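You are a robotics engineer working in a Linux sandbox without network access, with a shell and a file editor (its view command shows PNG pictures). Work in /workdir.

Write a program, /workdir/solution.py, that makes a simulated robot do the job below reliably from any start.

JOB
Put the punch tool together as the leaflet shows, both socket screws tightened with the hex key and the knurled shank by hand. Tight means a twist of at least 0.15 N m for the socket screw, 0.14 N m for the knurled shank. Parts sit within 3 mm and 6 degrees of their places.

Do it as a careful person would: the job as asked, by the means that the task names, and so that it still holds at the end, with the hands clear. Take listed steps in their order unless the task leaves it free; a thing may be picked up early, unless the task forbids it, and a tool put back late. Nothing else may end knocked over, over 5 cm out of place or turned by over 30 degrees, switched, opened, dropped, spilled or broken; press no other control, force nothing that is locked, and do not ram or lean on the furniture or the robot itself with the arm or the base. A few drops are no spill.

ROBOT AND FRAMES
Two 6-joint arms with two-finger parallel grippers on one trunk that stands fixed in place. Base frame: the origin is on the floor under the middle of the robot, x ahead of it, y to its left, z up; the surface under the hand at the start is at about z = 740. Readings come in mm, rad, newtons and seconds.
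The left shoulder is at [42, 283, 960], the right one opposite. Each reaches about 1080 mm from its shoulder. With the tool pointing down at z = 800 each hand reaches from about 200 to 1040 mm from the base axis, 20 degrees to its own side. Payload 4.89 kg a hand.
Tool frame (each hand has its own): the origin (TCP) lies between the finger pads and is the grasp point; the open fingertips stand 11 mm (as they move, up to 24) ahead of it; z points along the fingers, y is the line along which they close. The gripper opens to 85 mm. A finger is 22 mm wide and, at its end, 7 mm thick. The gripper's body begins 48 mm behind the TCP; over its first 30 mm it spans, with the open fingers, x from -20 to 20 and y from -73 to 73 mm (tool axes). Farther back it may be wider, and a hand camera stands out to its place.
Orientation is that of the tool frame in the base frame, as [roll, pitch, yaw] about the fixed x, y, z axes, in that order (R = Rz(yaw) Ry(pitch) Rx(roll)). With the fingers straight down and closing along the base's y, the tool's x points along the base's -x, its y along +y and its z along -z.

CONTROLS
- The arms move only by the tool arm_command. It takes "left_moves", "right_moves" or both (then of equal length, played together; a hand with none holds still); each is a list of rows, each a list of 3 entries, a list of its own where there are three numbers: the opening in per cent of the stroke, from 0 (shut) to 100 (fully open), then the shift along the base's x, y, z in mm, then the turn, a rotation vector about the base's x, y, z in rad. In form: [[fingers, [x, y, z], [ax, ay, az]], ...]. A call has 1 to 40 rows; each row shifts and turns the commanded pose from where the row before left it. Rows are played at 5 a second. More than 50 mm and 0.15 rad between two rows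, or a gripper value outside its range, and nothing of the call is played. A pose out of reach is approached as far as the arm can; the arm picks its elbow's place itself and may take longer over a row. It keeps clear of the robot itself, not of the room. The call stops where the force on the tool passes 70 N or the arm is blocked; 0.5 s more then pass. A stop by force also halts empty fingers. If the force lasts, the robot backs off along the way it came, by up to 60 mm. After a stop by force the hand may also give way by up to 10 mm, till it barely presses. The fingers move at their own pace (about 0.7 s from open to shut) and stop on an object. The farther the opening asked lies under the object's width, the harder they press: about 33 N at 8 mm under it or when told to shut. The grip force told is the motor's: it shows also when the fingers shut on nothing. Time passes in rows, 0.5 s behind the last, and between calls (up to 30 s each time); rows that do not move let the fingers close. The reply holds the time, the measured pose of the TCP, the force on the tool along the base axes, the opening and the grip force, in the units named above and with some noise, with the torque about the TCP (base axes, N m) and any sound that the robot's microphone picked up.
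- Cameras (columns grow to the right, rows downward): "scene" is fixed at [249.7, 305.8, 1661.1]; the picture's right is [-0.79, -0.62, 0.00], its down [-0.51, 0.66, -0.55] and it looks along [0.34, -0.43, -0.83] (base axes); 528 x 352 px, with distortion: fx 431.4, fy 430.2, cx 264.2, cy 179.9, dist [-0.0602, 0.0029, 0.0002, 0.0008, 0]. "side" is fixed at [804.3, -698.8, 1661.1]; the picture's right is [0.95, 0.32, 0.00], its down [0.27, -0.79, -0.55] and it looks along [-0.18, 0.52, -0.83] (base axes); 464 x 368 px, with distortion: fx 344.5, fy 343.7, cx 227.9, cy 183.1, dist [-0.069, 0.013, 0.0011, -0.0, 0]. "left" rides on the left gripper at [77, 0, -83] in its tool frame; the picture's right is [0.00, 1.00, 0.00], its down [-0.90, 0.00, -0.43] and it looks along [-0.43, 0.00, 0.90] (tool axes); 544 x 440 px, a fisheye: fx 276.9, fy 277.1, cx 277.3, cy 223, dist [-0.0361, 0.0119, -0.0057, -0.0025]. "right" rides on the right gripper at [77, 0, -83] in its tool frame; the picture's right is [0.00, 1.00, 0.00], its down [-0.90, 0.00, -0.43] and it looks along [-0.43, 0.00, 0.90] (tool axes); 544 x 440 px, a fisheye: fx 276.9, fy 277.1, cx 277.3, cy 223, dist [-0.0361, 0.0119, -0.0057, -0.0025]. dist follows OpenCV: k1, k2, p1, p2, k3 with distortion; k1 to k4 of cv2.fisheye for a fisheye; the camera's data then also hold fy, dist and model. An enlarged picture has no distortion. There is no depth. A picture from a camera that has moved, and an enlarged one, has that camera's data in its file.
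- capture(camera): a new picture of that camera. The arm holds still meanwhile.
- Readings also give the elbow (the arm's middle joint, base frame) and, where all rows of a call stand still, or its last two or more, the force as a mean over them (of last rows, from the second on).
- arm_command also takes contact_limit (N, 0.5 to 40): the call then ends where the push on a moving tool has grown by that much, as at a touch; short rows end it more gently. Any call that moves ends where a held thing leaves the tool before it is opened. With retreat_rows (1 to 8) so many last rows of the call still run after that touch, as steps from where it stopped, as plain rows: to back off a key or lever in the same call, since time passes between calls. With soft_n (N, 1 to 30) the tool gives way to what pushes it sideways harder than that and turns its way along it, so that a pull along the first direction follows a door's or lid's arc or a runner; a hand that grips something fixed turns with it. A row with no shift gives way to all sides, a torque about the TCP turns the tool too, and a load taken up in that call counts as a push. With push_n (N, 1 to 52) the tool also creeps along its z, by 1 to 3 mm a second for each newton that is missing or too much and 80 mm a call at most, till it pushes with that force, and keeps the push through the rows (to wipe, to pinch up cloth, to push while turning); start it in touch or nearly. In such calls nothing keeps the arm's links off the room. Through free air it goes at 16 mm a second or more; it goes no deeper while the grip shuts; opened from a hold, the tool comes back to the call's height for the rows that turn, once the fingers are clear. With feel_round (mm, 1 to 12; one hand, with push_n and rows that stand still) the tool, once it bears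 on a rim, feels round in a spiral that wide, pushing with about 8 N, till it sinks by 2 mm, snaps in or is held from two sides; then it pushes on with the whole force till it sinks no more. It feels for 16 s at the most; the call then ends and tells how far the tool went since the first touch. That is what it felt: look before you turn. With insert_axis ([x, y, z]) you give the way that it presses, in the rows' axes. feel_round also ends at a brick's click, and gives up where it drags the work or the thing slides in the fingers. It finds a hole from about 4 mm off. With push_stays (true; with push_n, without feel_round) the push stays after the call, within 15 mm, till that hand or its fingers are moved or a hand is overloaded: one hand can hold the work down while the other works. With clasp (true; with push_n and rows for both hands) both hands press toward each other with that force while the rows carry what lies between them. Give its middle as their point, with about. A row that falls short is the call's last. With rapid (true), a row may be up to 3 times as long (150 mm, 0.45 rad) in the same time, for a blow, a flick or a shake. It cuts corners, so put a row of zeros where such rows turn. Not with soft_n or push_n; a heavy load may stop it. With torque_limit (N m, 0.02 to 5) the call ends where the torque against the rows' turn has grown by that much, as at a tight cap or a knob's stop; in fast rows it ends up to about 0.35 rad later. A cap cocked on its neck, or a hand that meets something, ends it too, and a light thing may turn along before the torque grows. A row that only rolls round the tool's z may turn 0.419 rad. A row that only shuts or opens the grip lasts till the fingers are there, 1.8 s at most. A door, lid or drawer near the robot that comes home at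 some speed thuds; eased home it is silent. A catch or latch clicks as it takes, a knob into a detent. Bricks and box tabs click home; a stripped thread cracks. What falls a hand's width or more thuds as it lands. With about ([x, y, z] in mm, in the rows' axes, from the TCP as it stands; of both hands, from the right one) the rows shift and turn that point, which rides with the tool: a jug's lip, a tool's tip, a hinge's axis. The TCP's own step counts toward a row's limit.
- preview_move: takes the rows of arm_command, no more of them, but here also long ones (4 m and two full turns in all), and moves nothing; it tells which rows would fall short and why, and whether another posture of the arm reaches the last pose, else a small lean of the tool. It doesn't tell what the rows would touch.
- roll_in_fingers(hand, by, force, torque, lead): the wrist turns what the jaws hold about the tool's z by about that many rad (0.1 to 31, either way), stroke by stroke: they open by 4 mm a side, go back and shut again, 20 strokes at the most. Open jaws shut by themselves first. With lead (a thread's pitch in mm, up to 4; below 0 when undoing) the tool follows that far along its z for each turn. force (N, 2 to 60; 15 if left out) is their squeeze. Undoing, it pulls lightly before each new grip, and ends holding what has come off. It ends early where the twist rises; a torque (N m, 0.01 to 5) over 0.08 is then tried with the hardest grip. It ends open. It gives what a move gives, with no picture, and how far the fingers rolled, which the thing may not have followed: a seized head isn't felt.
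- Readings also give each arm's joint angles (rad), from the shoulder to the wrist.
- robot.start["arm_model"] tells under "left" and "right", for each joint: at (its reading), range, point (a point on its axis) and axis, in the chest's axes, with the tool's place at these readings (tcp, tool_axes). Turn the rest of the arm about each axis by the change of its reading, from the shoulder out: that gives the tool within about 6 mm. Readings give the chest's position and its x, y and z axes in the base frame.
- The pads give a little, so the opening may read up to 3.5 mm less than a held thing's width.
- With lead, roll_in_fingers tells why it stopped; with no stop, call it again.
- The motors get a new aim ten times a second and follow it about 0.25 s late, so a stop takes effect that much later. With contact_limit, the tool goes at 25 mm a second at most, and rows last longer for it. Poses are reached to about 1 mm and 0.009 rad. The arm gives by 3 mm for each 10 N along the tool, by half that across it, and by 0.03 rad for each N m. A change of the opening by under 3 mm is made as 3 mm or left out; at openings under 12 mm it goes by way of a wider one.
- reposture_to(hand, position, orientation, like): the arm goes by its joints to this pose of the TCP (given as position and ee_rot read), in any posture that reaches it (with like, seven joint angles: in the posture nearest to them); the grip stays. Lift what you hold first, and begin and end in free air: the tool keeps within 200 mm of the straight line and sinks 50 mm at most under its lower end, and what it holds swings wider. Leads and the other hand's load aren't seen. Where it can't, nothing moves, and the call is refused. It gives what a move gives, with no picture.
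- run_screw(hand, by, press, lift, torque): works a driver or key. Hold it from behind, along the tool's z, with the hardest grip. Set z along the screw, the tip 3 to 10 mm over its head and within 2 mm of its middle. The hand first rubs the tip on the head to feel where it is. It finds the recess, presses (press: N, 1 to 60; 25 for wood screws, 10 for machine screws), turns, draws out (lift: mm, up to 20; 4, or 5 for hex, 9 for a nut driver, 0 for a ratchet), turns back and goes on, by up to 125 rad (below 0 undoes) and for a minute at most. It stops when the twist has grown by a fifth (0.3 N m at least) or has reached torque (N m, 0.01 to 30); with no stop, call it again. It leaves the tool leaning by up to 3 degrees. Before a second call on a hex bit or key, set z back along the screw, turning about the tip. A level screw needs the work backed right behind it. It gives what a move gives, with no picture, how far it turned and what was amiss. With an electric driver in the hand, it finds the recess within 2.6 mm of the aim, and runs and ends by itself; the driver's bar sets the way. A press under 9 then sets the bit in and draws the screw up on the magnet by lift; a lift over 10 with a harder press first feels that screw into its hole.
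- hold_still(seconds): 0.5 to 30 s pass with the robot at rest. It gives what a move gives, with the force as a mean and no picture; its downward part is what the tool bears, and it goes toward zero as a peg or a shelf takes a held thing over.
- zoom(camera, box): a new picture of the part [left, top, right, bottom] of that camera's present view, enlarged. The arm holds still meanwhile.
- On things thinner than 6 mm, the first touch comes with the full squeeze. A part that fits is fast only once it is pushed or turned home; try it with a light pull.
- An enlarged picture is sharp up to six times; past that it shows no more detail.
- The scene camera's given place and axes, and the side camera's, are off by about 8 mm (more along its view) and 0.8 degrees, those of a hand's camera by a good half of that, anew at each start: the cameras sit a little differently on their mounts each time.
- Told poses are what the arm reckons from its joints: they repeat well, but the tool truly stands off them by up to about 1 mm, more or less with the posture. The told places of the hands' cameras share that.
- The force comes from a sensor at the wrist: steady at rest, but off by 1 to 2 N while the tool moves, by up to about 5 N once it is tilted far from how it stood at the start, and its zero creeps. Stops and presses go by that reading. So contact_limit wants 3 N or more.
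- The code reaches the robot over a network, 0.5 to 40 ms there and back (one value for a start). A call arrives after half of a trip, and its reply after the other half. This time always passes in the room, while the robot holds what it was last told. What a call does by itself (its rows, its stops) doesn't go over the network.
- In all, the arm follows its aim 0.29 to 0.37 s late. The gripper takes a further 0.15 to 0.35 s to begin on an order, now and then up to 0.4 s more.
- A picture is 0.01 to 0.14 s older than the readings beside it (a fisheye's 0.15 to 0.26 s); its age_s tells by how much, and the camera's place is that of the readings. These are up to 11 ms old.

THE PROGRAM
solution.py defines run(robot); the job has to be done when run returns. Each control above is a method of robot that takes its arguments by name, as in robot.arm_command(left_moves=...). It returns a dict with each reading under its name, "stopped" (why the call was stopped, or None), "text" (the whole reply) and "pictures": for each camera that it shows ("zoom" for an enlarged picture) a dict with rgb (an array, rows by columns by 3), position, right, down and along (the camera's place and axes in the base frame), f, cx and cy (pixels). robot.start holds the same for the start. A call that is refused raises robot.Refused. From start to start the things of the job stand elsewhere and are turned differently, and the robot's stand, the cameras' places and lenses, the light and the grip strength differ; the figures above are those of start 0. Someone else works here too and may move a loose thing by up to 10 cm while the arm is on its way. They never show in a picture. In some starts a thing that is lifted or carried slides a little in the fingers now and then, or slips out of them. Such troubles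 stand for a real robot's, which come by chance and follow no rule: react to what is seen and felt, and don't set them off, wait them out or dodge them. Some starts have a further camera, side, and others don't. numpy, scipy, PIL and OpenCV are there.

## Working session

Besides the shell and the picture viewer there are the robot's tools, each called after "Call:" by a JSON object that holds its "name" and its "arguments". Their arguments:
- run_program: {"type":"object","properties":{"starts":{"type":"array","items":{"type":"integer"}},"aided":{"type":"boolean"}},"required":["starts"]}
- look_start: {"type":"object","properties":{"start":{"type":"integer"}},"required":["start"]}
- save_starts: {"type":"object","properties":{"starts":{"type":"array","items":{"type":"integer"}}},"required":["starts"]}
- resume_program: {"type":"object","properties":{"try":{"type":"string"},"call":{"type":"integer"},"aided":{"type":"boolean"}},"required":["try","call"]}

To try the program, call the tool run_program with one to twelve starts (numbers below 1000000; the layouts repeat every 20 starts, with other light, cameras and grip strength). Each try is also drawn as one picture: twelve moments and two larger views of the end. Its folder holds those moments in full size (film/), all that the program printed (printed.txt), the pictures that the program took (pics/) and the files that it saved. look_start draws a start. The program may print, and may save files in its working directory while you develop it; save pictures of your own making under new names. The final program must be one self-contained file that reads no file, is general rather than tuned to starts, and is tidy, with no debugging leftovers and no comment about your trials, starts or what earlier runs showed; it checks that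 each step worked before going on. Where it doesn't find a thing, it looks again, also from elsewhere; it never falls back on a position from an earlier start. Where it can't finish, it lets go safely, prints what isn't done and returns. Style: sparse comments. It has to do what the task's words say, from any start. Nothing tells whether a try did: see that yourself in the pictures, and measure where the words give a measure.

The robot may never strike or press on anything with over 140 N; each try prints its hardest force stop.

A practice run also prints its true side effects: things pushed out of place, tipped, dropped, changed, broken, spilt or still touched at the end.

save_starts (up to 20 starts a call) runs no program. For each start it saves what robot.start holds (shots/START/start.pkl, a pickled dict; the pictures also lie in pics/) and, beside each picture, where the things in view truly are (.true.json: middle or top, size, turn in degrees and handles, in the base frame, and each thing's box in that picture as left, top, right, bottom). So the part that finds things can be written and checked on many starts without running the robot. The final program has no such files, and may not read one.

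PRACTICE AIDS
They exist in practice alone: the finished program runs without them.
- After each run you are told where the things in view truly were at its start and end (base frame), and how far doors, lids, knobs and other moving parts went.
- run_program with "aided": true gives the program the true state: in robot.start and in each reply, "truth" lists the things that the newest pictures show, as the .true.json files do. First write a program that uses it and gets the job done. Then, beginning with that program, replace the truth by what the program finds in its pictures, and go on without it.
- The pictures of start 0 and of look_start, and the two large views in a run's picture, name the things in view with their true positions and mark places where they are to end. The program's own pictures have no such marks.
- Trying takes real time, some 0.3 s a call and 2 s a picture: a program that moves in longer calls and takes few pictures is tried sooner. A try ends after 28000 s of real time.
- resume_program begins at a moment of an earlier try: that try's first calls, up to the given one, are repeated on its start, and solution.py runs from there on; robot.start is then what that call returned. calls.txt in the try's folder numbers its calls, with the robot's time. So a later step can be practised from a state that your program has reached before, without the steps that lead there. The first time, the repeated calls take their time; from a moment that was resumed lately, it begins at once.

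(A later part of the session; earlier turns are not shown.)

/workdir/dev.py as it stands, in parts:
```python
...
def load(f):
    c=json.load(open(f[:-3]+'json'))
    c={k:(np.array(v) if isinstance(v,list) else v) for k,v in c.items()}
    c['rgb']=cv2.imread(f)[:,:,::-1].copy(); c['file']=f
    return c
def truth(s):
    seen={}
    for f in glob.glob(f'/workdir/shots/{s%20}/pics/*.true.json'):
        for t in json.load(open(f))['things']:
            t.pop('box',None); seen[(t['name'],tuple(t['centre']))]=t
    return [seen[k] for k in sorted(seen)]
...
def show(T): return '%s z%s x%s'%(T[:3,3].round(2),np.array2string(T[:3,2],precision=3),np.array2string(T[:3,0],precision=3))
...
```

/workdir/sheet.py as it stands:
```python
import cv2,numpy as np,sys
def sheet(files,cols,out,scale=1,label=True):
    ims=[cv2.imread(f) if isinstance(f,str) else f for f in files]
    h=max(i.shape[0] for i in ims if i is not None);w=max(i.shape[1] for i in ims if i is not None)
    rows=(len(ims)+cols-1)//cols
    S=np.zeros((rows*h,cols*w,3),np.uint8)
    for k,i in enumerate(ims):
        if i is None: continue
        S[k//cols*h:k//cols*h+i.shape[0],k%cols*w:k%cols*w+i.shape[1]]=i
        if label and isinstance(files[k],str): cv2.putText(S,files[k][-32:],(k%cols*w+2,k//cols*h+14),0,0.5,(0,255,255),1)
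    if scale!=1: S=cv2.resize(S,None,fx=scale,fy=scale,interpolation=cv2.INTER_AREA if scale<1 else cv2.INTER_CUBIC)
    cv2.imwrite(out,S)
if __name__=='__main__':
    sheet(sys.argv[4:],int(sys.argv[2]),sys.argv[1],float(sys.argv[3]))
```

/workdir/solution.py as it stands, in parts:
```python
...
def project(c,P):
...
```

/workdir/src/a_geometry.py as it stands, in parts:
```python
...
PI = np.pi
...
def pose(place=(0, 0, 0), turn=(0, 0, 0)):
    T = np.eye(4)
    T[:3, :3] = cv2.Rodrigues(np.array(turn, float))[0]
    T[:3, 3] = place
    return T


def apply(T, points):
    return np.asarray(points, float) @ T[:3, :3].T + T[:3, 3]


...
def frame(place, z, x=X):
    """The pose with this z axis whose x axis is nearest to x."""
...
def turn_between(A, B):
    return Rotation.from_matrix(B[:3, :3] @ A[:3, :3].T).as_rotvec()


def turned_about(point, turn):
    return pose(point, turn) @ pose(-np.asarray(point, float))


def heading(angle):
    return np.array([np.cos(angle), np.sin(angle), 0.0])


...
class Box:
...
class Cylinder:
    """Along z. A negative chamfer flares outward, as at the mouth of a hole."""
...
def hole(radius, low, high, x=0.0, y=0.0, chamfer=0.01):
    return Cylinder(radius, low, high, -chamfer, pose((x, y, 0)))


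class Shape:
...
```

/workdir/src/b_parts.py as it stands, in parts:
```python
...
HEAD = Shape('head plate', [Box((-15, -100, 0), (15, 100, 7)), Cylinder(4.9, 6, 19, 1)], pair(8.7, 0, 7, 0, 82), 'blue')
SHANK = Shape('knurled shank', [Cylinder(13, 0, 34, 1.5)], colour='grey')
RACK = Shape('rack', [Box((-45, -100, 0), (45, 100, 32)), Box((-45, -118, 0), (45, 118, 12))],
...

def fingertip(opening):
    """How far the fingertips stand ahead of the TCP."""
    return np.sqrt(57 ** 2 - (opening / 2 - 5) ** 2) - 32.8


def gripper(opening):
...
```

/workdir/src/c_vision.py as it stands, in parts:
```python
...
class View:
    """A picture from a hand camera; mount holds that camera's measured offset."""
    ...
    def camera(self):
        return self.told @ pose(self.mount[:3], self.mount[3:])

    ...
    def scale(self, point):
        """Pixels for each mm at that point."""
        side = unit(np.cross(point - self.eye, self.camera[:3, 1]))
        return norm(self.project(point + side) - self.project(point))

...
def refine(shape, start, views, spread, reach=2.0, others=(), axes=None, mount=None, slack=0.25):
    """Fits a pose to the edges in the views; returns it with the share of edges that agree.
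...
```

View /workdir/leaflet.png

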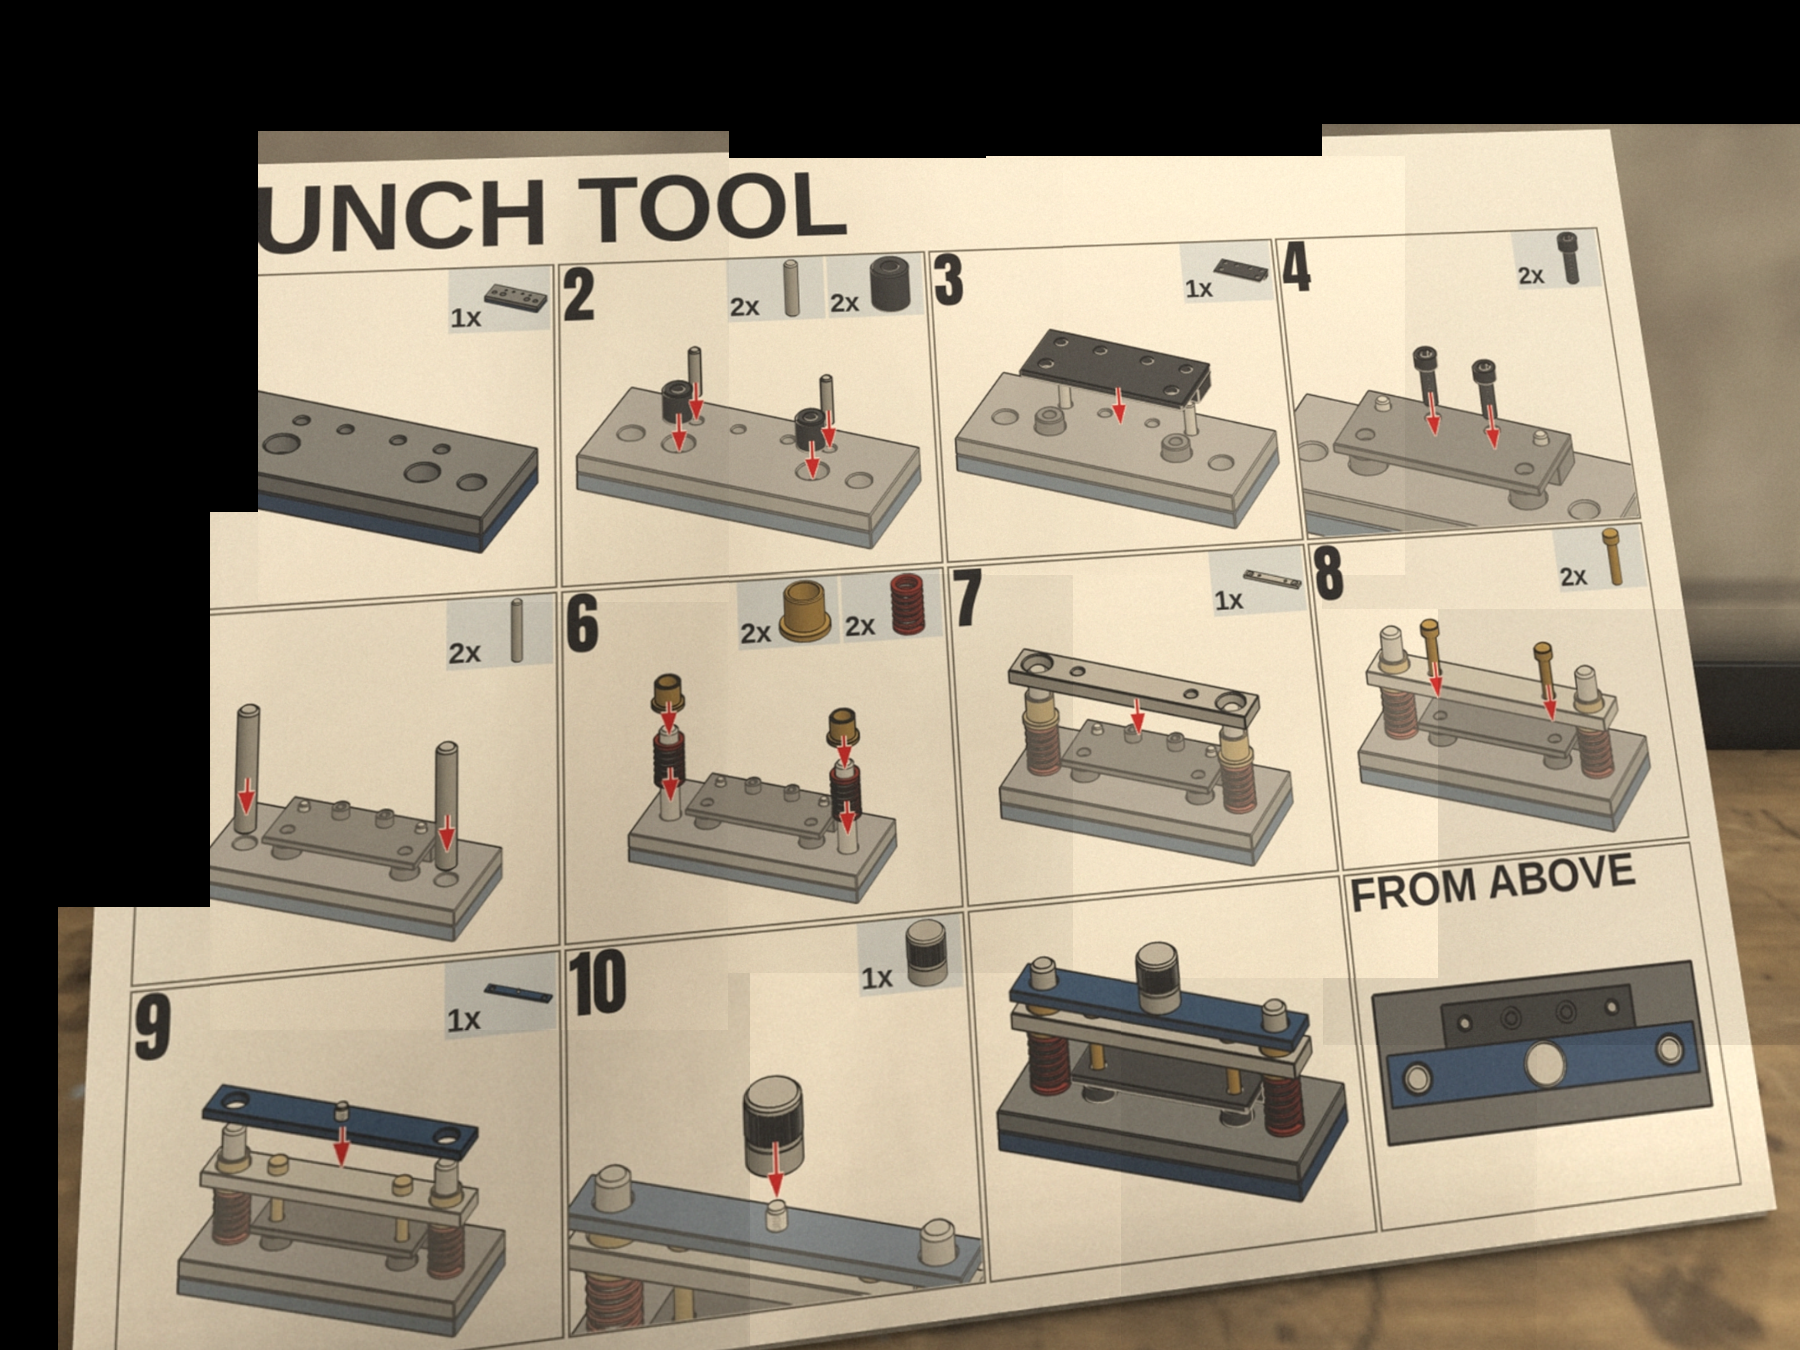

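View /workdir/start0/pics/000_scene.png

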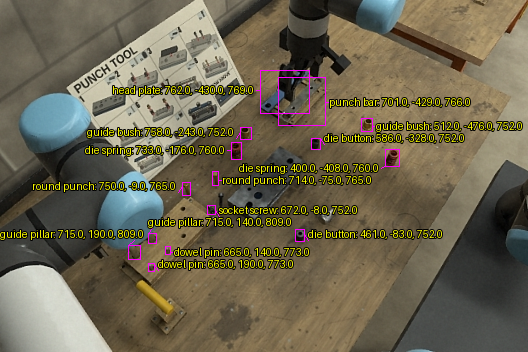

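```bash
cd /workdir && python3 - <<'E'
from dev import *
for t in truth(3): print(t)
E
ls runs runs/004_start3/pics | head -120; cat t3.py
```

```text
{'name': 'die button', 'centre': [419.0, -206.0, 752.0], 'size': [20.0, 20.0, 24.0], 'yaw': -101.0, 'tilt': 0, 'foot_top_z': [740.0, 764.0]}
{'name': 'die button', 'centre': [507.0, -399.0, 752.0], 'size': [20.0, 20.0, 24.0], 'yaw': -174.0, 'tilt': 0, 'foot_top_z': [740.0, 764.0]}
{'name': 'die spring', 'centre': [441.0, -321.0, 760.0], 'size': [26.0, 26.0, 41.0], 'yaw': -25.0, 'tilt': 0, 'foot_top_z': [740.0, 781.0]}
{'name': 'die spring', 'centre': [751.0, -138.0, 760.0], 'size': [26.0, 26.0, 41.0], 'yaw': 77.0, 'tilt': 0, 'foot_top_z': [740.0, 781.0]}
{'name': 'dowel pin', 'centre': [665.0, 190.0, 773.0], 'size': [8.0, 8.0, 38.0], 'yaw': -90.0, 'tilt': 0, 'foot_top_z': [754.0, 792.0]}
{'name': 'dowel pin', 'centre': [665.0, 240.0, 773.0], 'size': [8.0, 8.0, 38.0], 'yaw': -90.0, 'tilt': 0, 'foot_top_z': [754.0, 792.0]}
{'name': 'guide bush', 'centre': [416.0, -432.0, 752.0], 'size': [28.0, 28.0, 24.0], 'yaw': 86.0, 'tilt': 0, 'foot_top_z': [740.0, 764.0]}
{'name': 'guide bush', 'centre': [595.0, -510.0, 752.0], 'size': [28.0, 28.0, 24.0], 'yaw': 140.0, 'tilt': 0, 'foot_top_z': [740.0, 764.0]}
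{'name': 'guide pillar', 'centre': [715.0, 190.0, 809.0], 'size': [16.0, 16.0, 110.0], 'yaw': -90.0, 'tilt': 0, 'foot_top_z': [754.0, 864.0]}
{'name': 'guide pillar', 'centre': [715.0, 240.0, 809.0], 'size': [16.0, 16.0, 110.0], 'yaw': -90.0, 'tilt': 0, 'foot_top_z': [754.0, 864.0]}
{'name': 'head plate', 'centre': [762.0, -380.0, 769.0], 'size': [200.0, 30.0, 19.0], 'yaw': -90.0, 'tilt': 0, 'foot_top_z': [760.0, 779.0]}
{'name': 'punch bar', 'centre': [702.0, -381.0, 766.0], 'size': [200.0, 30.0, 12.0], 'yaw': -87.0, 'tilt': 0, 'foot_top_z': [760.0, 772.0]}
{'name': 'round punch', 'centre': [732.0, 24.0, 765.0], 'size': [14.0, 14.0, 50.0], 'yaw': -170.0, 'tilt': 0, 'foot_top_z': [740.0, 790.0]}
{'name': 'round punch', 'centre': [750.0, 158.0, 765.0], 'size': [14.0, 14.0, 50.0], 'yaw': -117.0, 'tilt': 0, 'foot_top_z': [740.0, 790.0]}
{'name': 'socket screw', 'centre': [717.0, 91.0, 772.0], 'size': [13.0, 13.0, 35.0], 'yaw': -138.0, 'tilt': 7, 'foot_top_z': [753.0, 790.0]}
{'name': 'stripper plate', 'centre': [485.0, -54.0, 749.0], 'size': [124.0, 54.0, 19.0], 'yaw': 118.0, 'tilt': 0, 'foot_top_z': [740.0, 759.0]}
runs:
002_start3
003_start3
004_start3
005_start0
005_start1
005_start2
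005_start4
006_start3
007_start20
007_start22
007_start25
007_start26
007_start27
007_start28
007_start31
007_start33
007_start35
007_start36
007_start37
007_start39
008_start3

runs/004_start3/pics:
000_left.json
000_left.png
000_right.json
000_right.png
000_scene.json
000_scene.png
000_side.json
000_side.png
003_right.json
003_right.png
004_zoom.json
004_zoom.png
005_zoom.json
005_zoom.png
006_zoom.json
006_zoom.png
010_right.json
010_right.png
011_zoom.json
011_zoom.png
014_right.json
014_right.png
015_zoom.json
015_zoom.png
016_zoom.json
016_zoom.png
017_zoom.json
017_zoom.png
021_right.json
021_right.png
022_zoom.json
022_zoom.png
023_zoom.json
023_zoom.png
026_right.json
026_right.png
027_zoom.json
027_zoom.png
028_zoom.json
028_zoom.png
029_zoom.json
029_zoom.png
033_right.json
033_right.png
034_zoom.json
034_zoom.png
039_left.json
039_left.png
040_zoom.json
040_zoom.png
041_zoom.json
041_zoom.png
042_zoom.json
042_zoom.png
045_left.json
045_left.png
046_zoom.json
046_zoom.png
047_zoom.json
047_zoom.png
048_zoom.json
048_zoom.png
052_left.json
052_left.png
053_zoom.json
053_zoom.png
from dev import *
out=[]
for s in (22,39):
    vs,B=survey_views(s);t=time.time()
    S=Survey(vs);print(np.array(S.wood).T)
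    for h in (740,905):
        f,c=S.at(h)
        im=np.dstack([tint('grey',c),norm(f,axis=2),tint('gold',c)+.3*(1-S.bench)]);im=(np.clip(im,0,1)*255).astype(np.uint8)
        out.append(im)
    print(time.time()-t)
    for sh in (BASE,RACK,HEAD,BAR,STRIPPER,SPRING,BUSH,PUNCH,SHANK,BUTTON,SCREW):
        t=time.time()
        for r in resting(sh,760 if sh in (HEAD,BAR) else 740)[:2]:
            print(sh.name,' '.join('%.2f(%d,%d,%d)'%(sc,*apply(T,sh.middle)[:2],np.degrees(np.arctan2(T[1,1],T[0,1]))) for sc,T in S.find(sh,r,4 if sh.round else 2)),round(time.time()-t,1))
sheet(out,2,'/tmp/a.png')
```

```bash
cd /workdir && python3 - <<'E'
import pickle,numpy as np
np.set_printoptions(precision=3,suppress=True,linewidth=170)
s=pickle.load(open('shots/3/start.pkl','rb'))
print(s.keys())
for h in ('left','right'):
    m=s['arm_model'][h]
    for k,v in m.items(): print(h,k,np.array(v).tolist())
print({k:v for k,v in s['pictures']['left'].items() if k!='rgb'})
print(s['text'][-900:])
for i in range(20):
    s=pickle.load(open(f'shots/{i}/start.pkl','rb'));print(s['chest position'],s['left_position'],s['right_position'],s['chest axes'][0])
E
```

```text
dict_keys(['stopped', 'text', 'time_s', 'left_position', 'left_ee_rot', 'left_contact_force', 'left_ft_torque', 'left_opening', 'left_grip_force', 'left_joint angles', 'left_elbow', 'right_position', 'right_ee_rot', 'right_contact_force', 'right_ft_torque', 'right_opening', 'right_grip_force', 'right_joint angles', 'right_elbow', 'chest position', 'chest axes', 'pictures', 'arm_model'])
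left at [-0.04747, 0.17628, 0.0, 1.70309, 1.87763, 1.57115, -0.04747]
left range [[-2.96706, 2.96706], [-1.65806, 1.95477], [0.0, 0.0], [0.03491, 2.86234], [-1.15192, 4.76475], [-2.96706, 2.96706], [-3.05433, 3.05433]]
left point [[60.0, 420.0, 0.0], [66.6, 282.2, 0.0], [66.6, 282.2, 0.0], [134.8, 416.5, 418.4], [507.9, 434.3, 299.3], [513.9, 307.4, 299.3], [613.6, 312.2, 199.2]]
left axis [[0.0, 0.0, -1.0], [-0.0475, 0.9989, 0.0], [0.0, 0.0, 0.0], [-0.0475, 0.9989, 0.0], [0.0475, -0.9989, 0.0], [0.9989, 0.0475, -0.0018], [0.0018, -0.0003, 1.0]]
left slides [False, False, False, False, False, False, False]
left tcp [613.3, 312.3, 57.1]
left tool_axes [[-1.0, 0.0, 0.0018], [0.0, 1.0, 0.0003], [-0.0018, 0.0003, -1.0]]
right at [0.26215, 0.10664, 0.0, 1.62752, 1.73451, 1.5701, 0.26197]
right range [[-2.96706, 2.96706], [-1.65806, 1.95477], [0.0, 0.0], [0.03491, 2.86234], [-1.15192, 4.76475], [-2.96706, 2.96706], [-3.05433, 3.05433]]
right point [[60.0, -420.0, 0.0], [24.2, -286.7, 0.0], [24.2, -286.7, 0.0], [101.9, -401.5, 422.6], [475.5, -301.3, 358.8], [442.5, -178.6, 358.8], [539.1, -152.6, 258.8]]
right axis [[0.0, 0.0, 1.0], [-0.2592, 0.9658, 0.0], [0.0, 0.0, 0.0], [-0.2592, 0.9658, 0.0], [0.2592, -0.9658, 0.0], [-0.9658, -0.2592, -0.0002], [0.0, 0.0007, -1.0]]
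right slides [False, False, False, False, False, False, False]
right tcp [539.1, -152.5, 116.8]
right tool_axes [[-1.0, -0.0001, 0.0], [-0.0001, 1.0, 0.0007], [0.0, 0.0007, -1.0]]
{'position': array([ 535.6,  312.8, 1100.5]), 'right': array([ 0.001,  1.   , -0.001]), 'down': array([ 0.904, -0.   ,  0.428]), 'along': array([ 0.428, -0.001, -0.904]), 'f': 276.9, 'cx': 277.3, 'cy': 223.0, 'fy': 277.1, 'dist': array([-0.036,  0.012, -0.006, -0.003]), 'model': 'fisheye', 'age_s': 0.234}
time_s: 0.0
left_position: [613.5, 312.0, 1017.2]
left_ee_rot: [3.141, -0.002, -3.141]
left_contact_force: [0.0, 0.0, 0.0]
left_ft_torque: [0.0, 0.0, 0.0]
left_opening: 85.2
left_grip_force: 0.0
left_joint angles: [-0.047, 0.176, 0.0, 1.703, 1.878, 1.571, -0.047]
left_elbow: [135.1, 416.0, 1378.1]
right_position: [539.2, -152.8, 1076.7]
right_ee_rot: [3.142, 0.0, -3.141]
right_contact_force: [0.0, 0.0, 0.0]
right_ft_torque: [0.0, 0.0, 0.0]
right_opening: 85.2
right_grip_force: 0.2
right_joint angles: [0.262, 0.106, 0.0, 1.628, 1.735, 1.571, 0.262]
right_elbow: [101.9, -401.8, 1383.1]
chest position: [0.1, 0.2, 960.1]
chest axes: [[1.0, -0.0004, 0.0], [0.0004, 1.0, 0.0], [0.0, 0.0, 1.0]]
[-0.0, 0.0, 960.1] [638.5, 207.7, 1014.9] [607.5, -270.3, 1003.6] [1.0, -0.0004, 0.0]
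[-0.1, -0.2, 959.9] [630.4, 325.3, 999.4] [546.7, -121.5, 1067.0] [1.0, -0.0004, 0.0]
[-0.1, -0.1, 959.9] [533.9, 170.9, 1046.0] [508.9, -233.6, 1025.9] [1.0, -0.0004, 0.0]
[0.1, 0.2, 960.1] [613.5, 312.0, 1017.2] [539.2, -152.8, 1076.7] [1.0, -0.0004, 0.0]
[-0.1, -0.1, 959.9] [554.7, 277.8, 1058.5] [601.8, -186.3, 984.6] [1.0, -0.0004, 0.0]
[0.1, -0.1, 959.7] [655.2, 256.7, 1016.6] [598.0, -211.7, 995.0] [1.0, -0.0004, 0.0]
[0.1, 0.0, 959.9] [580.7, 237.1, 1022.3] [613.9, -345.0, 1013.5] [1.0, -0.0004, 0.0]
[-0.1, 0.0, 959.9] [533.2, 266.5, 1004.8] [597.2, -231.7, 1084.0] [1.0, -0.0004, 0.0]
[0.1, -0.2, 960.0] [625.4, 397.9, 1006.1] [544.6, -132.9, 1064.4] [1.0, -0.0004, 0.0]
[-0.1, -0.1, 959.9] [608.9, 324.1, 991.9] [651.1, -284.2, 1062.1] [1.0, -0.0004, 0.0]
[-0.1, 0.0, 960.2] [511.9, 365.4, 1030.6] [634.4, -151.4, 1008.4] [1.0, -0.0004, 0.0]
[-0.0, -0.0, 960.1] [648.8, 459.2, 1075.6] [681.0, -177.4, 990.5] [1.0, -0.0004, 0.0]
[-0.0, 0.1, 959.9] [507.1, 237.4, 1091.2] [675.2, -356.6, 984.1] [1.0, 0.0, 0.0]
[-0.1, 0.0, 960.0] [550.6, 374.7, 1019.8] [550.1, -104.7, 1077.7] [1.0, -0.0004, 0.0]
[-0.2, -0.1, 960.1] [591.8, 275.6, 991.4] [510.6, -231.0, 1070.6] [1.0, -0.0004, 0.0]
[0.1, 0.1, 960.0] [585.9, 152.0, 1024.3] [616.6, -378.9, 1068.5] [1.0, -0.0004, 0.0]
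[0.0, -0.0, 959.9] [512.5, 318.9, 1064.0] [605.6, -217.9, 1016.5] [1.0, -0.0004, 0.0]
[0.0, -0.2, 959.9] [519.7, 323.0, 1066.0] [532.3, -174.2, 1077.7] [1.0, 0.0, 0.0]
[0.1, -0.1, 960.1] [681.0, 252.6, 986.6] [653.3, -383.2, 1049.6] [1.0, -0.0004, 0.0]
[0.2, 0.1, 960.0] [616.9, 311.1, 1048.0] [624.0, -244.6, 1034.2] [1.0, -0.0004, 0.0]
```

```bash
cd /workdir && sed -i '/^from scipy import fft/d' src/a_geometry.py && python3 - <<'E'
s=open('src/b_parts.py').read()
s=s.replace("SHANK = Shape('knurled shank', [Cylinder(13, 0, 34, 1.5)], colour='grey')",
"SHANK = Shape('knurled shank', [Cylinder(13.7, 0, 35, 1.3)], colour='grey')")
s=s.replace("""

def fingertip""","""
TRESTLE = Shape('trestle', [Box((-58, -82, 0), (58, 82, 12))]
                + [Box((-46, y - 4.5, 0), (46, y + 4.5, 20)) for y in (-62, 62)])
STAND = Shape('key stand', [Box((-14, -14, 0), (14, 14, 55)), Box((-24, -29, 0), (24, 29, 11))], [hole(4.5, 10, 55)])
KEY = Shape('hex key', [Cylinder(3.2, 0, 130), Cylinder(8.6, -42.5, 42.5, 1, pose(Z * 130, Y * PI / 2))], colour='gold')
LEAFLET = Shape('leaflet', [Box((0, -210, 0), (6, 210, 297), pose(turn=Y * 0.47))])


def fingertip""",1).replace("])\n\nTRESTLE","])\nTRESTLE")
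open('src/b_parts.py','w').write(s)
E
cat > src/e_arm.py <<'E'


# ---------------------------------------------------------------- the arms

class Trouble(Exception):
    """A step has not worked."""


class Arm:
    """One arm with its gripper and camera. The readings are shared between both arms."""

    def __init__(self, robot, side, readings):
        self.robot, self.side, self.readings = robot, side, readings
        self.sign = 1 if side == 'left' else -1
        self.model = {k: np.array(v, float) for k, v in robot.start['arm_model'][side].items()}
        self.chest = pose(readings['chest position'])
        self.chest[:3, :3] = np.transpose(readings['chest axes'])
        self.mount = np.zeros(6)
        self.lens = View(robot.start['pictures'][side], self.mount)
        self.camera = inv(self.tool) @ self.lens.told
        self.asked = 85.0
        self.load = self.hold = None

    def read(self, name):
        return np.array(self.readings[f'{self.side}_{name}'], float)

    @property
    def tool(self):
        return pose(self.read('position'), Rotation.from_euler('xyz', self.read('ee_rot')).as_rotvec())

    @property
    def force(self):
        return self.read('contact_force')

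    @property
    def opening(self):
        return float(self.read('opening'))

    def call(self, control, **arguments):
        try:
            reply = getattr(self.robot, control)(**arguments)
        except self.robot.Refused as refusal:
            raise Trouble(f'{control} was refused: {refusal}') from None
        self.readings.update(reply)
        return reply

    def rows(self, path, step=48.0, turn=0.14):
        """Rows that lead from the present pose through the path."""
        rows = []
        for A, B in zip([self.tool, *path], path):
            shift, spin = B[:3, 3] - A[:3, 3], turn_between(A, B)
            n = int(max(norm(shift) / step, norm(spin) / turn)) + 1
            rows += [[self.asked / 0.85, (shift / n).tolist(), (spin / n).tolist()]] * n
        return rows

    def still(self, count):
        return [[self.asked / 0.85, [0, 0, 0], [0, 0, 0]]] * count

    def play(self, rows, **options):
        """Returns why the arm stopped early, if it did."""
        for first in range(0, len(rows), 40):
            stopped = self.call('arm_command', **{f'{self.side}_moves': rows[first:first + 40]}, **options)['stopped']
            if stopped:
                return stopped
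        return None

    def move(self, *path, step=48.0, rest=0, **options):
        return self.play(self.rows(path, step) + self.still(rest), **options)

    def shift(self, by, **options):
        return self.move(pose(by) @ self.tool, **options)

    def grip(self, opening):
        self.asked = float(np.clip(opening, 0, 85))
        self.play(self.still(3))

    def picture(self, point=None, radius=None):
        """The whole view, or an enlarged one of a ball about the point."""
        if point is None:
            taken = self.call('capture', camera=self.side)['pictures'][self.side]
        else:
            self.lens.told = self.tool @ self.camera
            size = np.array(self.lens.rgb.shape[1::-1])
            half = int(np.clip(radius * self.lens.scale(point), 45, size.min() / 2 - 1))
            centre = np.clip(self.lens.project(point), half, size - half).astype(int)
            box = [*(centre - half).tolist(), *(centre + half).tolist()]
            taken = self.call('zoom', camera=self.side, box=box)['pictures']['zoom']
        return View(taken, self.mount, [(gripper(self.opening), self.tool)])

    def links(self, angles):
        """Each joint's point and axis, and the tool's pose, at these joint angles."""
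        T, points, axes = self.chest, [], []
        for point, axis, change in zip(self.model['point'], self.model['axis'], angles - self.model['at']):
            points.append(apply(T, point))
            axes.append(T[:3, :3] @ axis)
            T = T @ turned_about(point, axis * change)
        return np.array(points), np.array(axes), T @ frame(self.model['tcp'], *self.model['tool_axes'][[2, 0]])

    def solve(self, goal, angles):
        """The joint angles, near those given, that put the tool at the goal; None if out of reach."""
        for _ in range(8):
            points, axes, T = self.links(angles)
            error = np.r_[goal[:3, 3] - T[:3, 3], 300 * turn_between(T, goal)]
            if norm(error) < 1:
                low, high = self.model['range'].T
                inside = (abs(angles - (low + high) / 2) <= np.maximum((high - low) / 2 - 0.06, 1e-6)).all()
                return angles if inside and min(np.sin(angles[[3, 5]])) > 0.25 else None
            J = np.c_[np.cross(axes, T[:3, 3] - points), 300 * axes].T
            angles = angles + J.T @ np.linalg.solve(J @ J.T + 25 * np.eye(6), error)
        return None

    def spine(self, angles):
        """Points along the middle of the forearm and the wrist."""
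        points, _, T = self.links(angles)
        joints = [*points[3:6], points[6] - 100 * T[:3, 2]]
        return np.vstack([np.linspace(a, b, n) for a, b, n in zip(joints, joints[1:], (9, 4, 4))])
E
cat > build.py <<'E'
import glob,sys
fs=sorted(glob.glob('/workdir/src/[a-y]_*.py'))+sys.argv[1:]
open('/workdir/solution.py','w').write(''.join(open(f).read() for f in fs))
E
python3 - <<'E'
from dev import *
print(pickle.load(open('mount3.pkl','rb')))
class R: start=pickle.load(open('shots/3/start.pkl','rb'))
a=Arm(R,'right',dict(R.start))
q=a.read('joint angles');print(show(a.links(q)[2]),show(a.tool),show(a.camera))
t=time.time();q2=a.solve(pose((30,30,-30),(0,0,0))@a.tool@pose(turn=Z*.2),q);print(q2,time.time()-t,a.spine(q2))
E
python3 sheet.py /tmp/a.png 3 1 runs/004_start3/pics/0{03_right,10_right,14_right,21_right,39_left,45_left}.png
```

```text
{'right': array([-0.81, -0.29,  3.82,  0.01, -0.  , -0.  ]), 'left': array([ 0.87, -0.66,  3.03, -0.  , -0.01, -0.01])}
[ 539.14 -152.82 1077.06] z[ 0.001 -0.    -1.   ] x[-1.     0.    -0.001] [ 539.2 -152.8 1076.7] z[ 0. -0. -1.] x[-1.    -0.001  0.   ] [ 77.     0.51 -83.2 ] z[-0.43  -0.001  0.903] x[-0.001  1.     0.   ]
[0.3  0.22 0.   1.58 1.79 1.57 0.5 ] 0.0012836456298828125 [[ 145.61 -386.1  1375.08]
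 [ 191.29 -372.03 1364.29]
 [ 236.98 -357.97 1353.49]
 [ 282.66 -343.9  1342.7 ]
 [ 328.34 -329.83 1331.91]
 [ 374.03 -315.77 1321.11]
 [ 419.71 -301.7  1310.32]
 [ 465.39 -287.64 1299.52]
 [ 511.08 -273.57 1288.73]
 [ 511.08 -273.57 1288.73]
 [ 498.59 -233.1  1288.73]
 [ 486.1  -192.63 1288.73]
 [ 473.6  -152.16 1288.73]
 [ 473.6  -152.16 1288.73]
 [ 505.47 -142.34 1288.72]
 [ 537.33 -132.53 1288.71]
 [ 569.19 -122.71 1288.7 ]]
```

View /tmp/a.png

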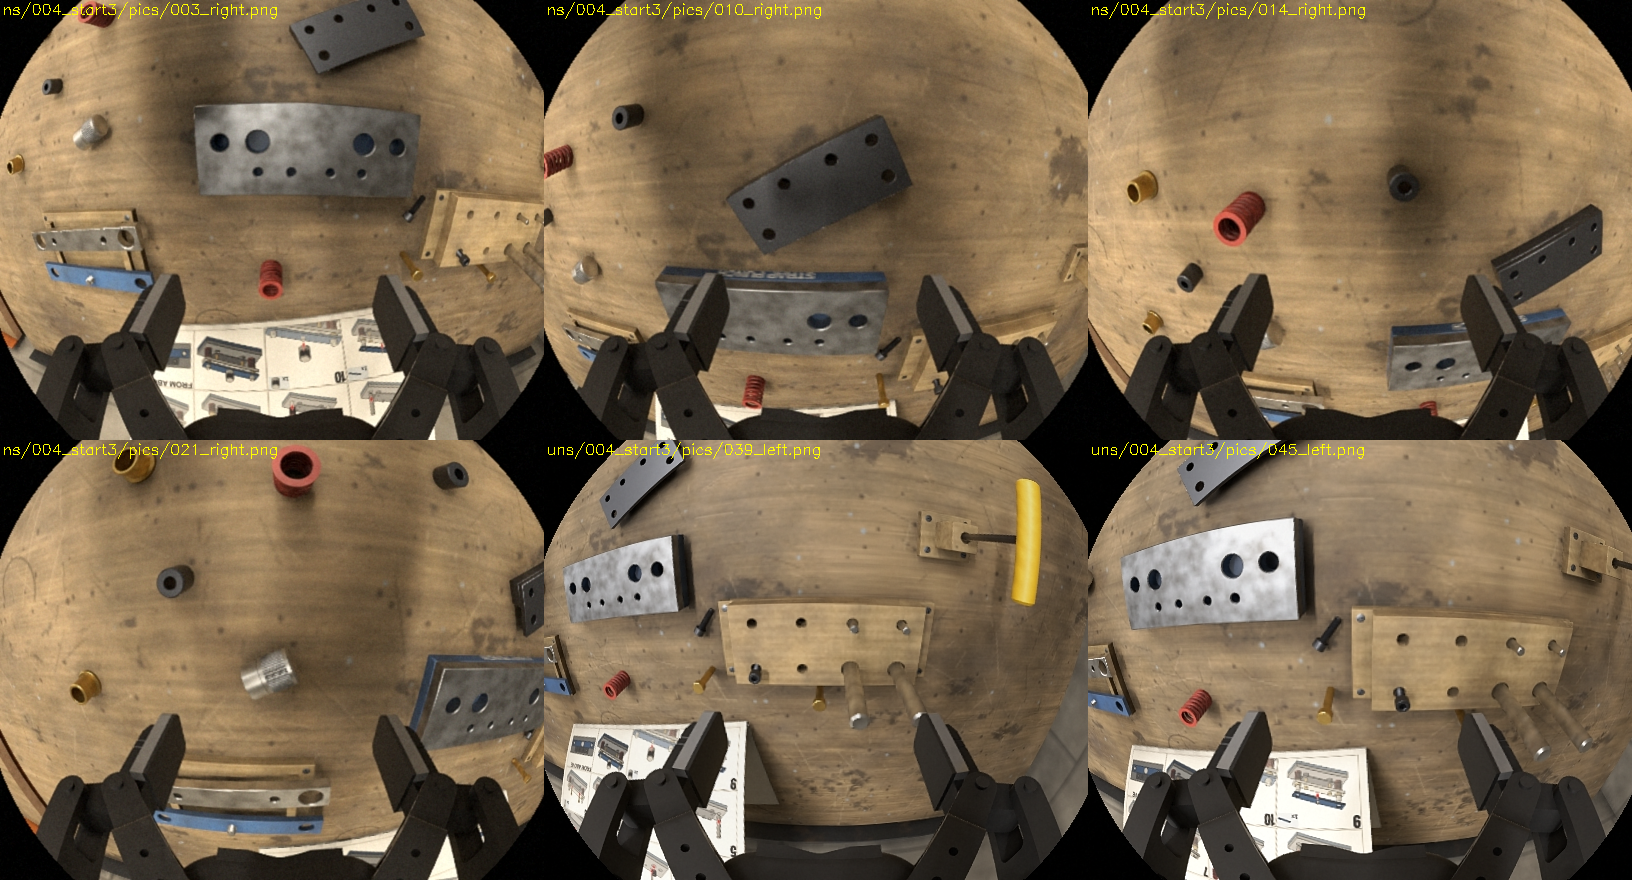

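```bash
cd /workdir && mkdir -p exp && cat > exp/lib1.py <<'E'

import os,pickle,time
np.set_printoptions(precision=2,suppress=True,linewidth=170)
START=int(os.getcwd().split('start')[-1].split('_')[0])
LOG=open('log.txt','w')
def log(*a): print(*a,file=LOG,flush=True)
def show(T): return '%s z%s'%(T[:3,3].round(2),np.array2string(T[:3,2],precision=3))
def down(p,yaw=0): return frame(p,-Z,-heading(yaw))
def st(a,tag,s=None): log('  ',tag,'t',a.readings['time_s'],a.tool[:3,3],'F',a.force,'T',a.read('ft_torque'),'op',a.opening,float(a.read('grip_force')),(s or '')[:150])
def travel(a,T,z=1020,rest=3):
    A=a.tool.copy();B=T.copy();A[2,3]=max(z,A[2,3]);B[2,3]=max(z,B[2,3])
    M=down((A[:3,3]+B[:3,3])/2)
    s=a.move(A,*([M] if norm(turn_between(A,B))>2.5 else []),B,T,rest=rest)
    if s: st(a,'TRAVEL',s)
def settle(a,T,n=3):
    for _ in range(n):
        if norm(a.tool[:3,3]-T[:3,3])<.25: break
        a.move(T,rest=1)
def vantage(p,yaw,tilt=0,hh=80,off=15):
    return pose(p,Z*yaw)@pose(turn=Y*tilt)@down((0,0,0))@pose((off,0,-hh))
def calibrate(a,B):
    vs=[];p=B+Z*28
    for k,(yaw,tilt,hh,off) in enumerate(((1.5,0,130,55),(0,-.55,120,30),(0,.45,120,30),(-1.5,0,130,55))):
        travel(a,vantage(p,yaw,tilt,hh,off),z=1000*(k==0));vs.append(a.picture(p,100))
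    T,s=refine(BASE,pose(B),vs,[8,8,5,.002,.002,.03],6,mount=a.mount);a.base=T
    log('cal',a.side,show(T),s,a.mount)
def locate(a,shape,T,yaws=(-.8,.8),spread=(3,3,.5,.02,.02,.02),others=(),hh=80):
    vs=[];p=apply(T,shape.middle)
    for k,y in enumerate(yaws):
        travel(a,vantage(p,y,hh=hh+shape.size[2]/2),z=1000*(k==0));vs.append(a.picture(p,norm(shape.size)/2+8))
    F,s=refine(shape,T,vs,spread,4,others);log('locate',shape.name,show(F),'d',F[:3,3]-T[:3,3],round(s,2))
    return F
def pick(a,shape,T,G,width,gap=14):
    a.asked=width+gap
    travel(a,G@pose(-Z*40),z=0,rest=1);settle(a,G@pose(-Z*40))
    s=a.move(G,step=5,contact_limit=5);st(a,'at',s);settle(a,G)
    a.grip(0);st(a,'shut');a.hold=inv(a.tool)@T;a.hold[1,3]=0 if shape.round else a.hold[1,3];a.load=shape
    st(a,'lift',a.shift(Z*25,step=5))
def observe(b,p):
    d=heading(b.sign*2.1)
    C=frame(p+d*290+Z*170,-d*290-Z*170,np.cross(Z,d));return C@inv(b.camera)
def measure(a,b,others=()):
    T=a.tool@a.hold;p=apply(T,a.load.middle*(X+Y));r=max(25,norm(a.load.size)/2)
    vs=[a.picture(p,r),b.picture(p,r)];vs[1].screens+=vs[0].screens;vs[1].told=a.base@inv(b.base)@vs[1].told
    for v in vs:
        F,s=refine(a.load,T,[v],[1.5,.7,1,.01,.04,.02],2,others,axes=a.tool@pose(Z*15),slack=.5);log('    one',show(inv(a.tool)@F),round(s,2))
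    F,s=refine(a.load,T,vs,[1.5,.7,1,.01,.04,.02],2,others,axes=a.tool@pose(Z*15),slack=.4)
    log('   hold',show(a.hold),'->',show(inv(a.tool)@F),round(s,2));a.hold=inv(a.tool)@F
def fit(a,b,place,enter,yaw=0,others=()):
    goal=a.base@pose(place)
    def tool(up):
        if a.load.round:
            D=down((0,0,0),yaw);v=(D@a.hold)[:3,2];D=pose(turn=np.cross(v,Z))@D
            return pose(goal[:3,3]+Z*up-(D@a.hold)[:3,3])@D
        c=[pose(Z*up)@goal@pose(turn=Z*k)@inv(a.hold) for k in ((0,) if a.load is STRIPPER else (0,PI))]
        return min(c,key=lambda T:norm(turn_between(T,a.tool)))
    travel(a,tool(enter+8));b.move(observe(b,goal[:3,3]+Z*enter),rest=3)
    measure(a,b,others);settle(a,tool(enter+3));st(a,'hover')
    z0=tool(0)[2,3]
    for lim in (4,8):
        s=a.move(pose(Z*(z0-3-a.tool[2,3]))@a.tool,step=2,contact_limit=lim);st(a,'left %.1f'%(a.tool[2,3]-z0),s and s[:20])
    for f in (15,30):
        s=a.play(a.still(8),push_n=f);st(a,'push%d left %.1f'%(f,a.tool[2,3]-z0),s)
        if 'sound' in a.readings['text'] or 'click' in a.readings['text']: log([l for l in a.readings['text'].split('\n') if 'sound' in l or 'click' in l])
    a.shift(Z*a.force[2]*.3);st(a,'relaxed left %.1f'%(a.tool[2,3]-z0))
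    shape=a.load;a.grip(a.opening+12);a.shift(Z*60,rest=3)
    p=apply(goal,shape.middle);vs=[a.picture(p,max(30,norm(shape.size)/2)),b.picture(p,max(30,norm(shape.size)/2))];vs[1].screens+=vs[0].screens;vs[1].told=a.base@inv(b.base)@vs[1].told
    F,s=refine(shape,goal,vs,[.5,.5,5,.01,.01,.01],6,[(BASE,a.base)]);log('  SEAT',shape.name,show(inv(a.base)@F),round(s,2))
def park(a): travel(a,observe(a,B+Z*40))
B=np.array([608,-100,740.])
def setup(robot,old=None):
    rd=dict(robot.start)
    if old:
        S=pickle.load(open(f'/workdir/runs/{old}/state.pkl','rb'));keep=robot.start;robot.start=S['start'];rd=dict(robot.start)
    L,R=Arm(robot,'left',rd),Arm(robot,'right',rd)
    if old:
        rd.update(keep)
        for a in (L,R): a.mount[:],a.base=S[a.side];a.asked=min(85,a.opening)
    else:
        park(R);calibrate(L,B);park(L);calibrate(R,B);park(R)
    pickle.dump({'start':dict(robot.start),**{a.side:(a.mount,a.base) for a in (L,R)}},open('state.pkl','wb'))
    return L,R
def upright(a,b,shape,p,depth,width,place,enter,yaw=0,others=(),hh=80,yaws=(-.8,.8),fy=0):
    T=locate(a,shape,pose(p),others=others,hh=hh,yaws=yaws)
    G=down(apply(T,Z*(shape.size[2]-depth/2))+Z*(fingertip(width)-depth/2),yaw)
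    pick(a,shape,T,G,width);fit(a,b,place,enter,fy)
def plate(a,b,shape,T,width,low,place,enter):
    T=locate(a,shape,T,spread=(3,3,1,.003,.003,.03),hh=100)
    G=min((T@down(Z*(low+fingertip(width)),y) for y in (-PI/2,PI/2)),key=lambda G:norm(turn_between(G,down((0,0,0),.5))))
    pick(a,shape,T,G,width,10);fit(a,b,place,enter)
RK=[(RACK,pose((690,165,740)))]
E
cat > exp/e1.py <<'E'
def run(robot):
    L,R=setup(robot)
    if START==3:
        for y,s in ((190,-1),(240,1)): upright(L,R,DOWEL,(665,y,754),14,8,(20,48*s,14),14,others=RK,hh=110)
        park(L)
        for p,s in (((419,-206,740),1),((507,-399,740),-1)): upright(R,L,BUTTON,p,8.5,20,(-8,48*s,14),14)
        plate(R,L,STRIPPER,pose((485,-54,740),Z*np.radians(118+90)),54,7,(5,0,28),24)
    if START==23:
        for y,s in ((190,-1),(240,1)): upright(L,R,PILLAR,(715,y,754),28,16,(-8,82*s,6),22,others=RK,yaw=.9)
        park(L)
        for p,s in (((441,-321,740),1),((751,-138,740),-1)): upright(R,L,SPRING,p,17,25.6,(-8,82*s,28),88,hh=120)
        for p,s in (((416,-432,740),1),((595,-510,740),-1)): upright(R,L,BUSH,p,15,22,(-8,82*s,69),47)
        plate(R,L,BAR,pose((702,-381,760),Z*.05),30,0,(-8,0,73),43)
E
python3 build.py exp/lib1.py exp/e1.py
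```

```text
(no output)
```

Call:
{"name": "run_program", "arguments": {"starts": [3,23], "aided": true}}

```text
start 3: the program ran to its end; ended at 304 s after 170 calls; force stops 0; side effects: none; picture: runs/009_start3/film.png
truly, at the start (base frame, mm): stripper plate middle [485.0, -54.0, 749.0], turned 118.0 degrees; punch bar middle [702.0, -381.0, 766.0], turned -87.0 degrees; head plate middle [762.0, -380.0, 769.0], turned -90.0 degrees; guide pillar middle [715.0, 240.0, 809.0], turned -90.0 degrees; dowel pin middle [665.0, 240.0, 773.0], turned -90.0 degrees; die button middle [507.0, -399.0, 752.0], turned -174.0 degrees; die spring middle [441.0, -321.0, 760.0], turned -25.0 degrees; guide bush middle [416.0, -432.0, 752.0], turned 86.0 degrees; round punch middle [750.0, 158.0, 765.0], turned -117.0 degrees; guide pillar middle [715.0, 190.0, 809.0], turned -90.0 degrees; dowel pin middle [665.0, 190.0, 773.0], turned -90.0 degrees; die button middle [419.0, -206.0, 752.0], turned -101.0 degrees; die spring middle [751.0, -138.0, 760.0], turned 77.0 degrees; guide bush middle [595.0, -510.0, 752.0], turned 140.0 degrees; round punch middle [732.0, 24.0, 765.0], turned -170.0 degrees; socket screw middle [717.0, 91.0, 772.0], turned -138.0 degrees
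truly, at the end (base frame, mm): stripper plate middle [613.0, -100.0, 780.0], turned -90.0 degrees; punch bar middle [702.0, -381.0, 766.0], turned -87.0 degrees; head plate middle [762.0, -380.0, 769.0], turned -90.0 degrees; guide pillar middle [715.0, 240.0, 809.0], turned -90.0 degrees; dowel pin middle [628.0, -53.0, 779.0], turned -90.0 degrees; die button middle [600.0, -148.0, 772.0], turned -172.0 degrees; die spring middle [441.0, -321.0, 760.0], turned -25.0 degrees; guide bush middle [416.0, -432.0, 752.0], turned 86.0 degrees; round punch middle [750.0, 158.0, 765.0], turned -117.0 degrees; guide pillar middle [715.0, 190.0, 809.0], turned -90.0 degrees; dowel pin middle [628.0, -148.0, 779.0], turned -90.0 degrees; die button middle [601.0, -52.0, 769.0], turned -112.0 degrees; die spring middle [751.0, -138.0, 760.0], turned 77.0 degrees; guide bush middle [595.0, -510.0, 752.0], turned 140.0 degrees; round punch middle [732.0, 24.0, 765.0], turned -170.0 degrees; socket screw middle [717.0, 91.0, 772.0], turned -138.0 degrees

start 23: the program ran to its end; ended at 404 s after 230 calls; force stops 0; side effects: none; picture: runs/009_start23/film.png
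truly, at the start (base frame, mm): stripper plate middle [485.0, -54.0, 749.0], turned 118.0 degrees; punch bar middle [702.0, -381.0, 766.0], turned -87.0 degrees; head plate middle [762.0, -380.0, 769.0], turned -90.0 degrees; guide pillar middle [715.0, 240.0, 809.0], turned -90.0 degrees; dowel pin middle [665.0, 240.0, 773.0], turned -90.0 degrees; die button middle [507.0, -399.0, 752.0], turned -174.0 degrees; die spring middle [441.0, -321.0, 760.0], turned -25.0 degrees; guide bush middle [416.0, -432.0, 752.0], turned 86.0 degrees; round punch middle [750.0, 158.0, 765.0], turned -117.0 degrees; guide pillar middle [715.0, 190.0, 809.0], turned -90.0 degrees; dowel pin middle [665.0, 190.0, 773.0], turned -90.0 degrees; die button middle [419.0, -206.0, 752.0], turned -101.0 degrees; die spring middle [751.0, -138.0, 760.0], turned 77.0 degrees; guide bush middle [595.0, -510.0, 752.0], turned 140.0 degrees; round punch middle [732.0, 24.0, 765.0], turned -170.0 degrees; socket screw middle [717.0, 91.0, 772.0], turned -138.0 degrees
truly, at the end (base frame, mm): stripper plate middle [485.0, -54.0, 749.0], turned 118.0 degrees; punch bar middle [600.0, -99.0, 832.0], turned -90.0 degrees; head plate middle [762.0, -380.0, 769.0], turned -90.0 degrees; guide pillar middle [600.0, -18.0, 800.0], turned -146.0 degrees; dowel pin middle [665.0, 240.0, 773.0], turned -90.0 degrees; die button middle [507.0, -399.0, 752.0], turned -174.0 degrees; die spring middle [601.0, -17.0, 789.0], turned -23.0 degrees; guide bush middle [600.0, -18.0, 821.0], turned 84.0 degrees; round punch middle [750.0, 158.0, 765.0], turned -117.0 degrees; guide pillar middle [600.0, -182.0, 800.0], turned -146.0 degrees; dowel pin middle [665.0, 190.0, 773.0], turned -90.0 degrees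; die button middle [419.0, -206.0, 752.0], turned -101.0 degrees; die spring middle [601.0, -181.0, 788.0], turned 65.0 degrees; guide bush middle [600.0, -182.0, 821.0], turned 137.0 degrees; round punch middle [732.0, 24.0, 765.0], turned -170.0 degrees; socket screw middle [717.0, 91.0, 772.0], turned -138.0 degrees
```

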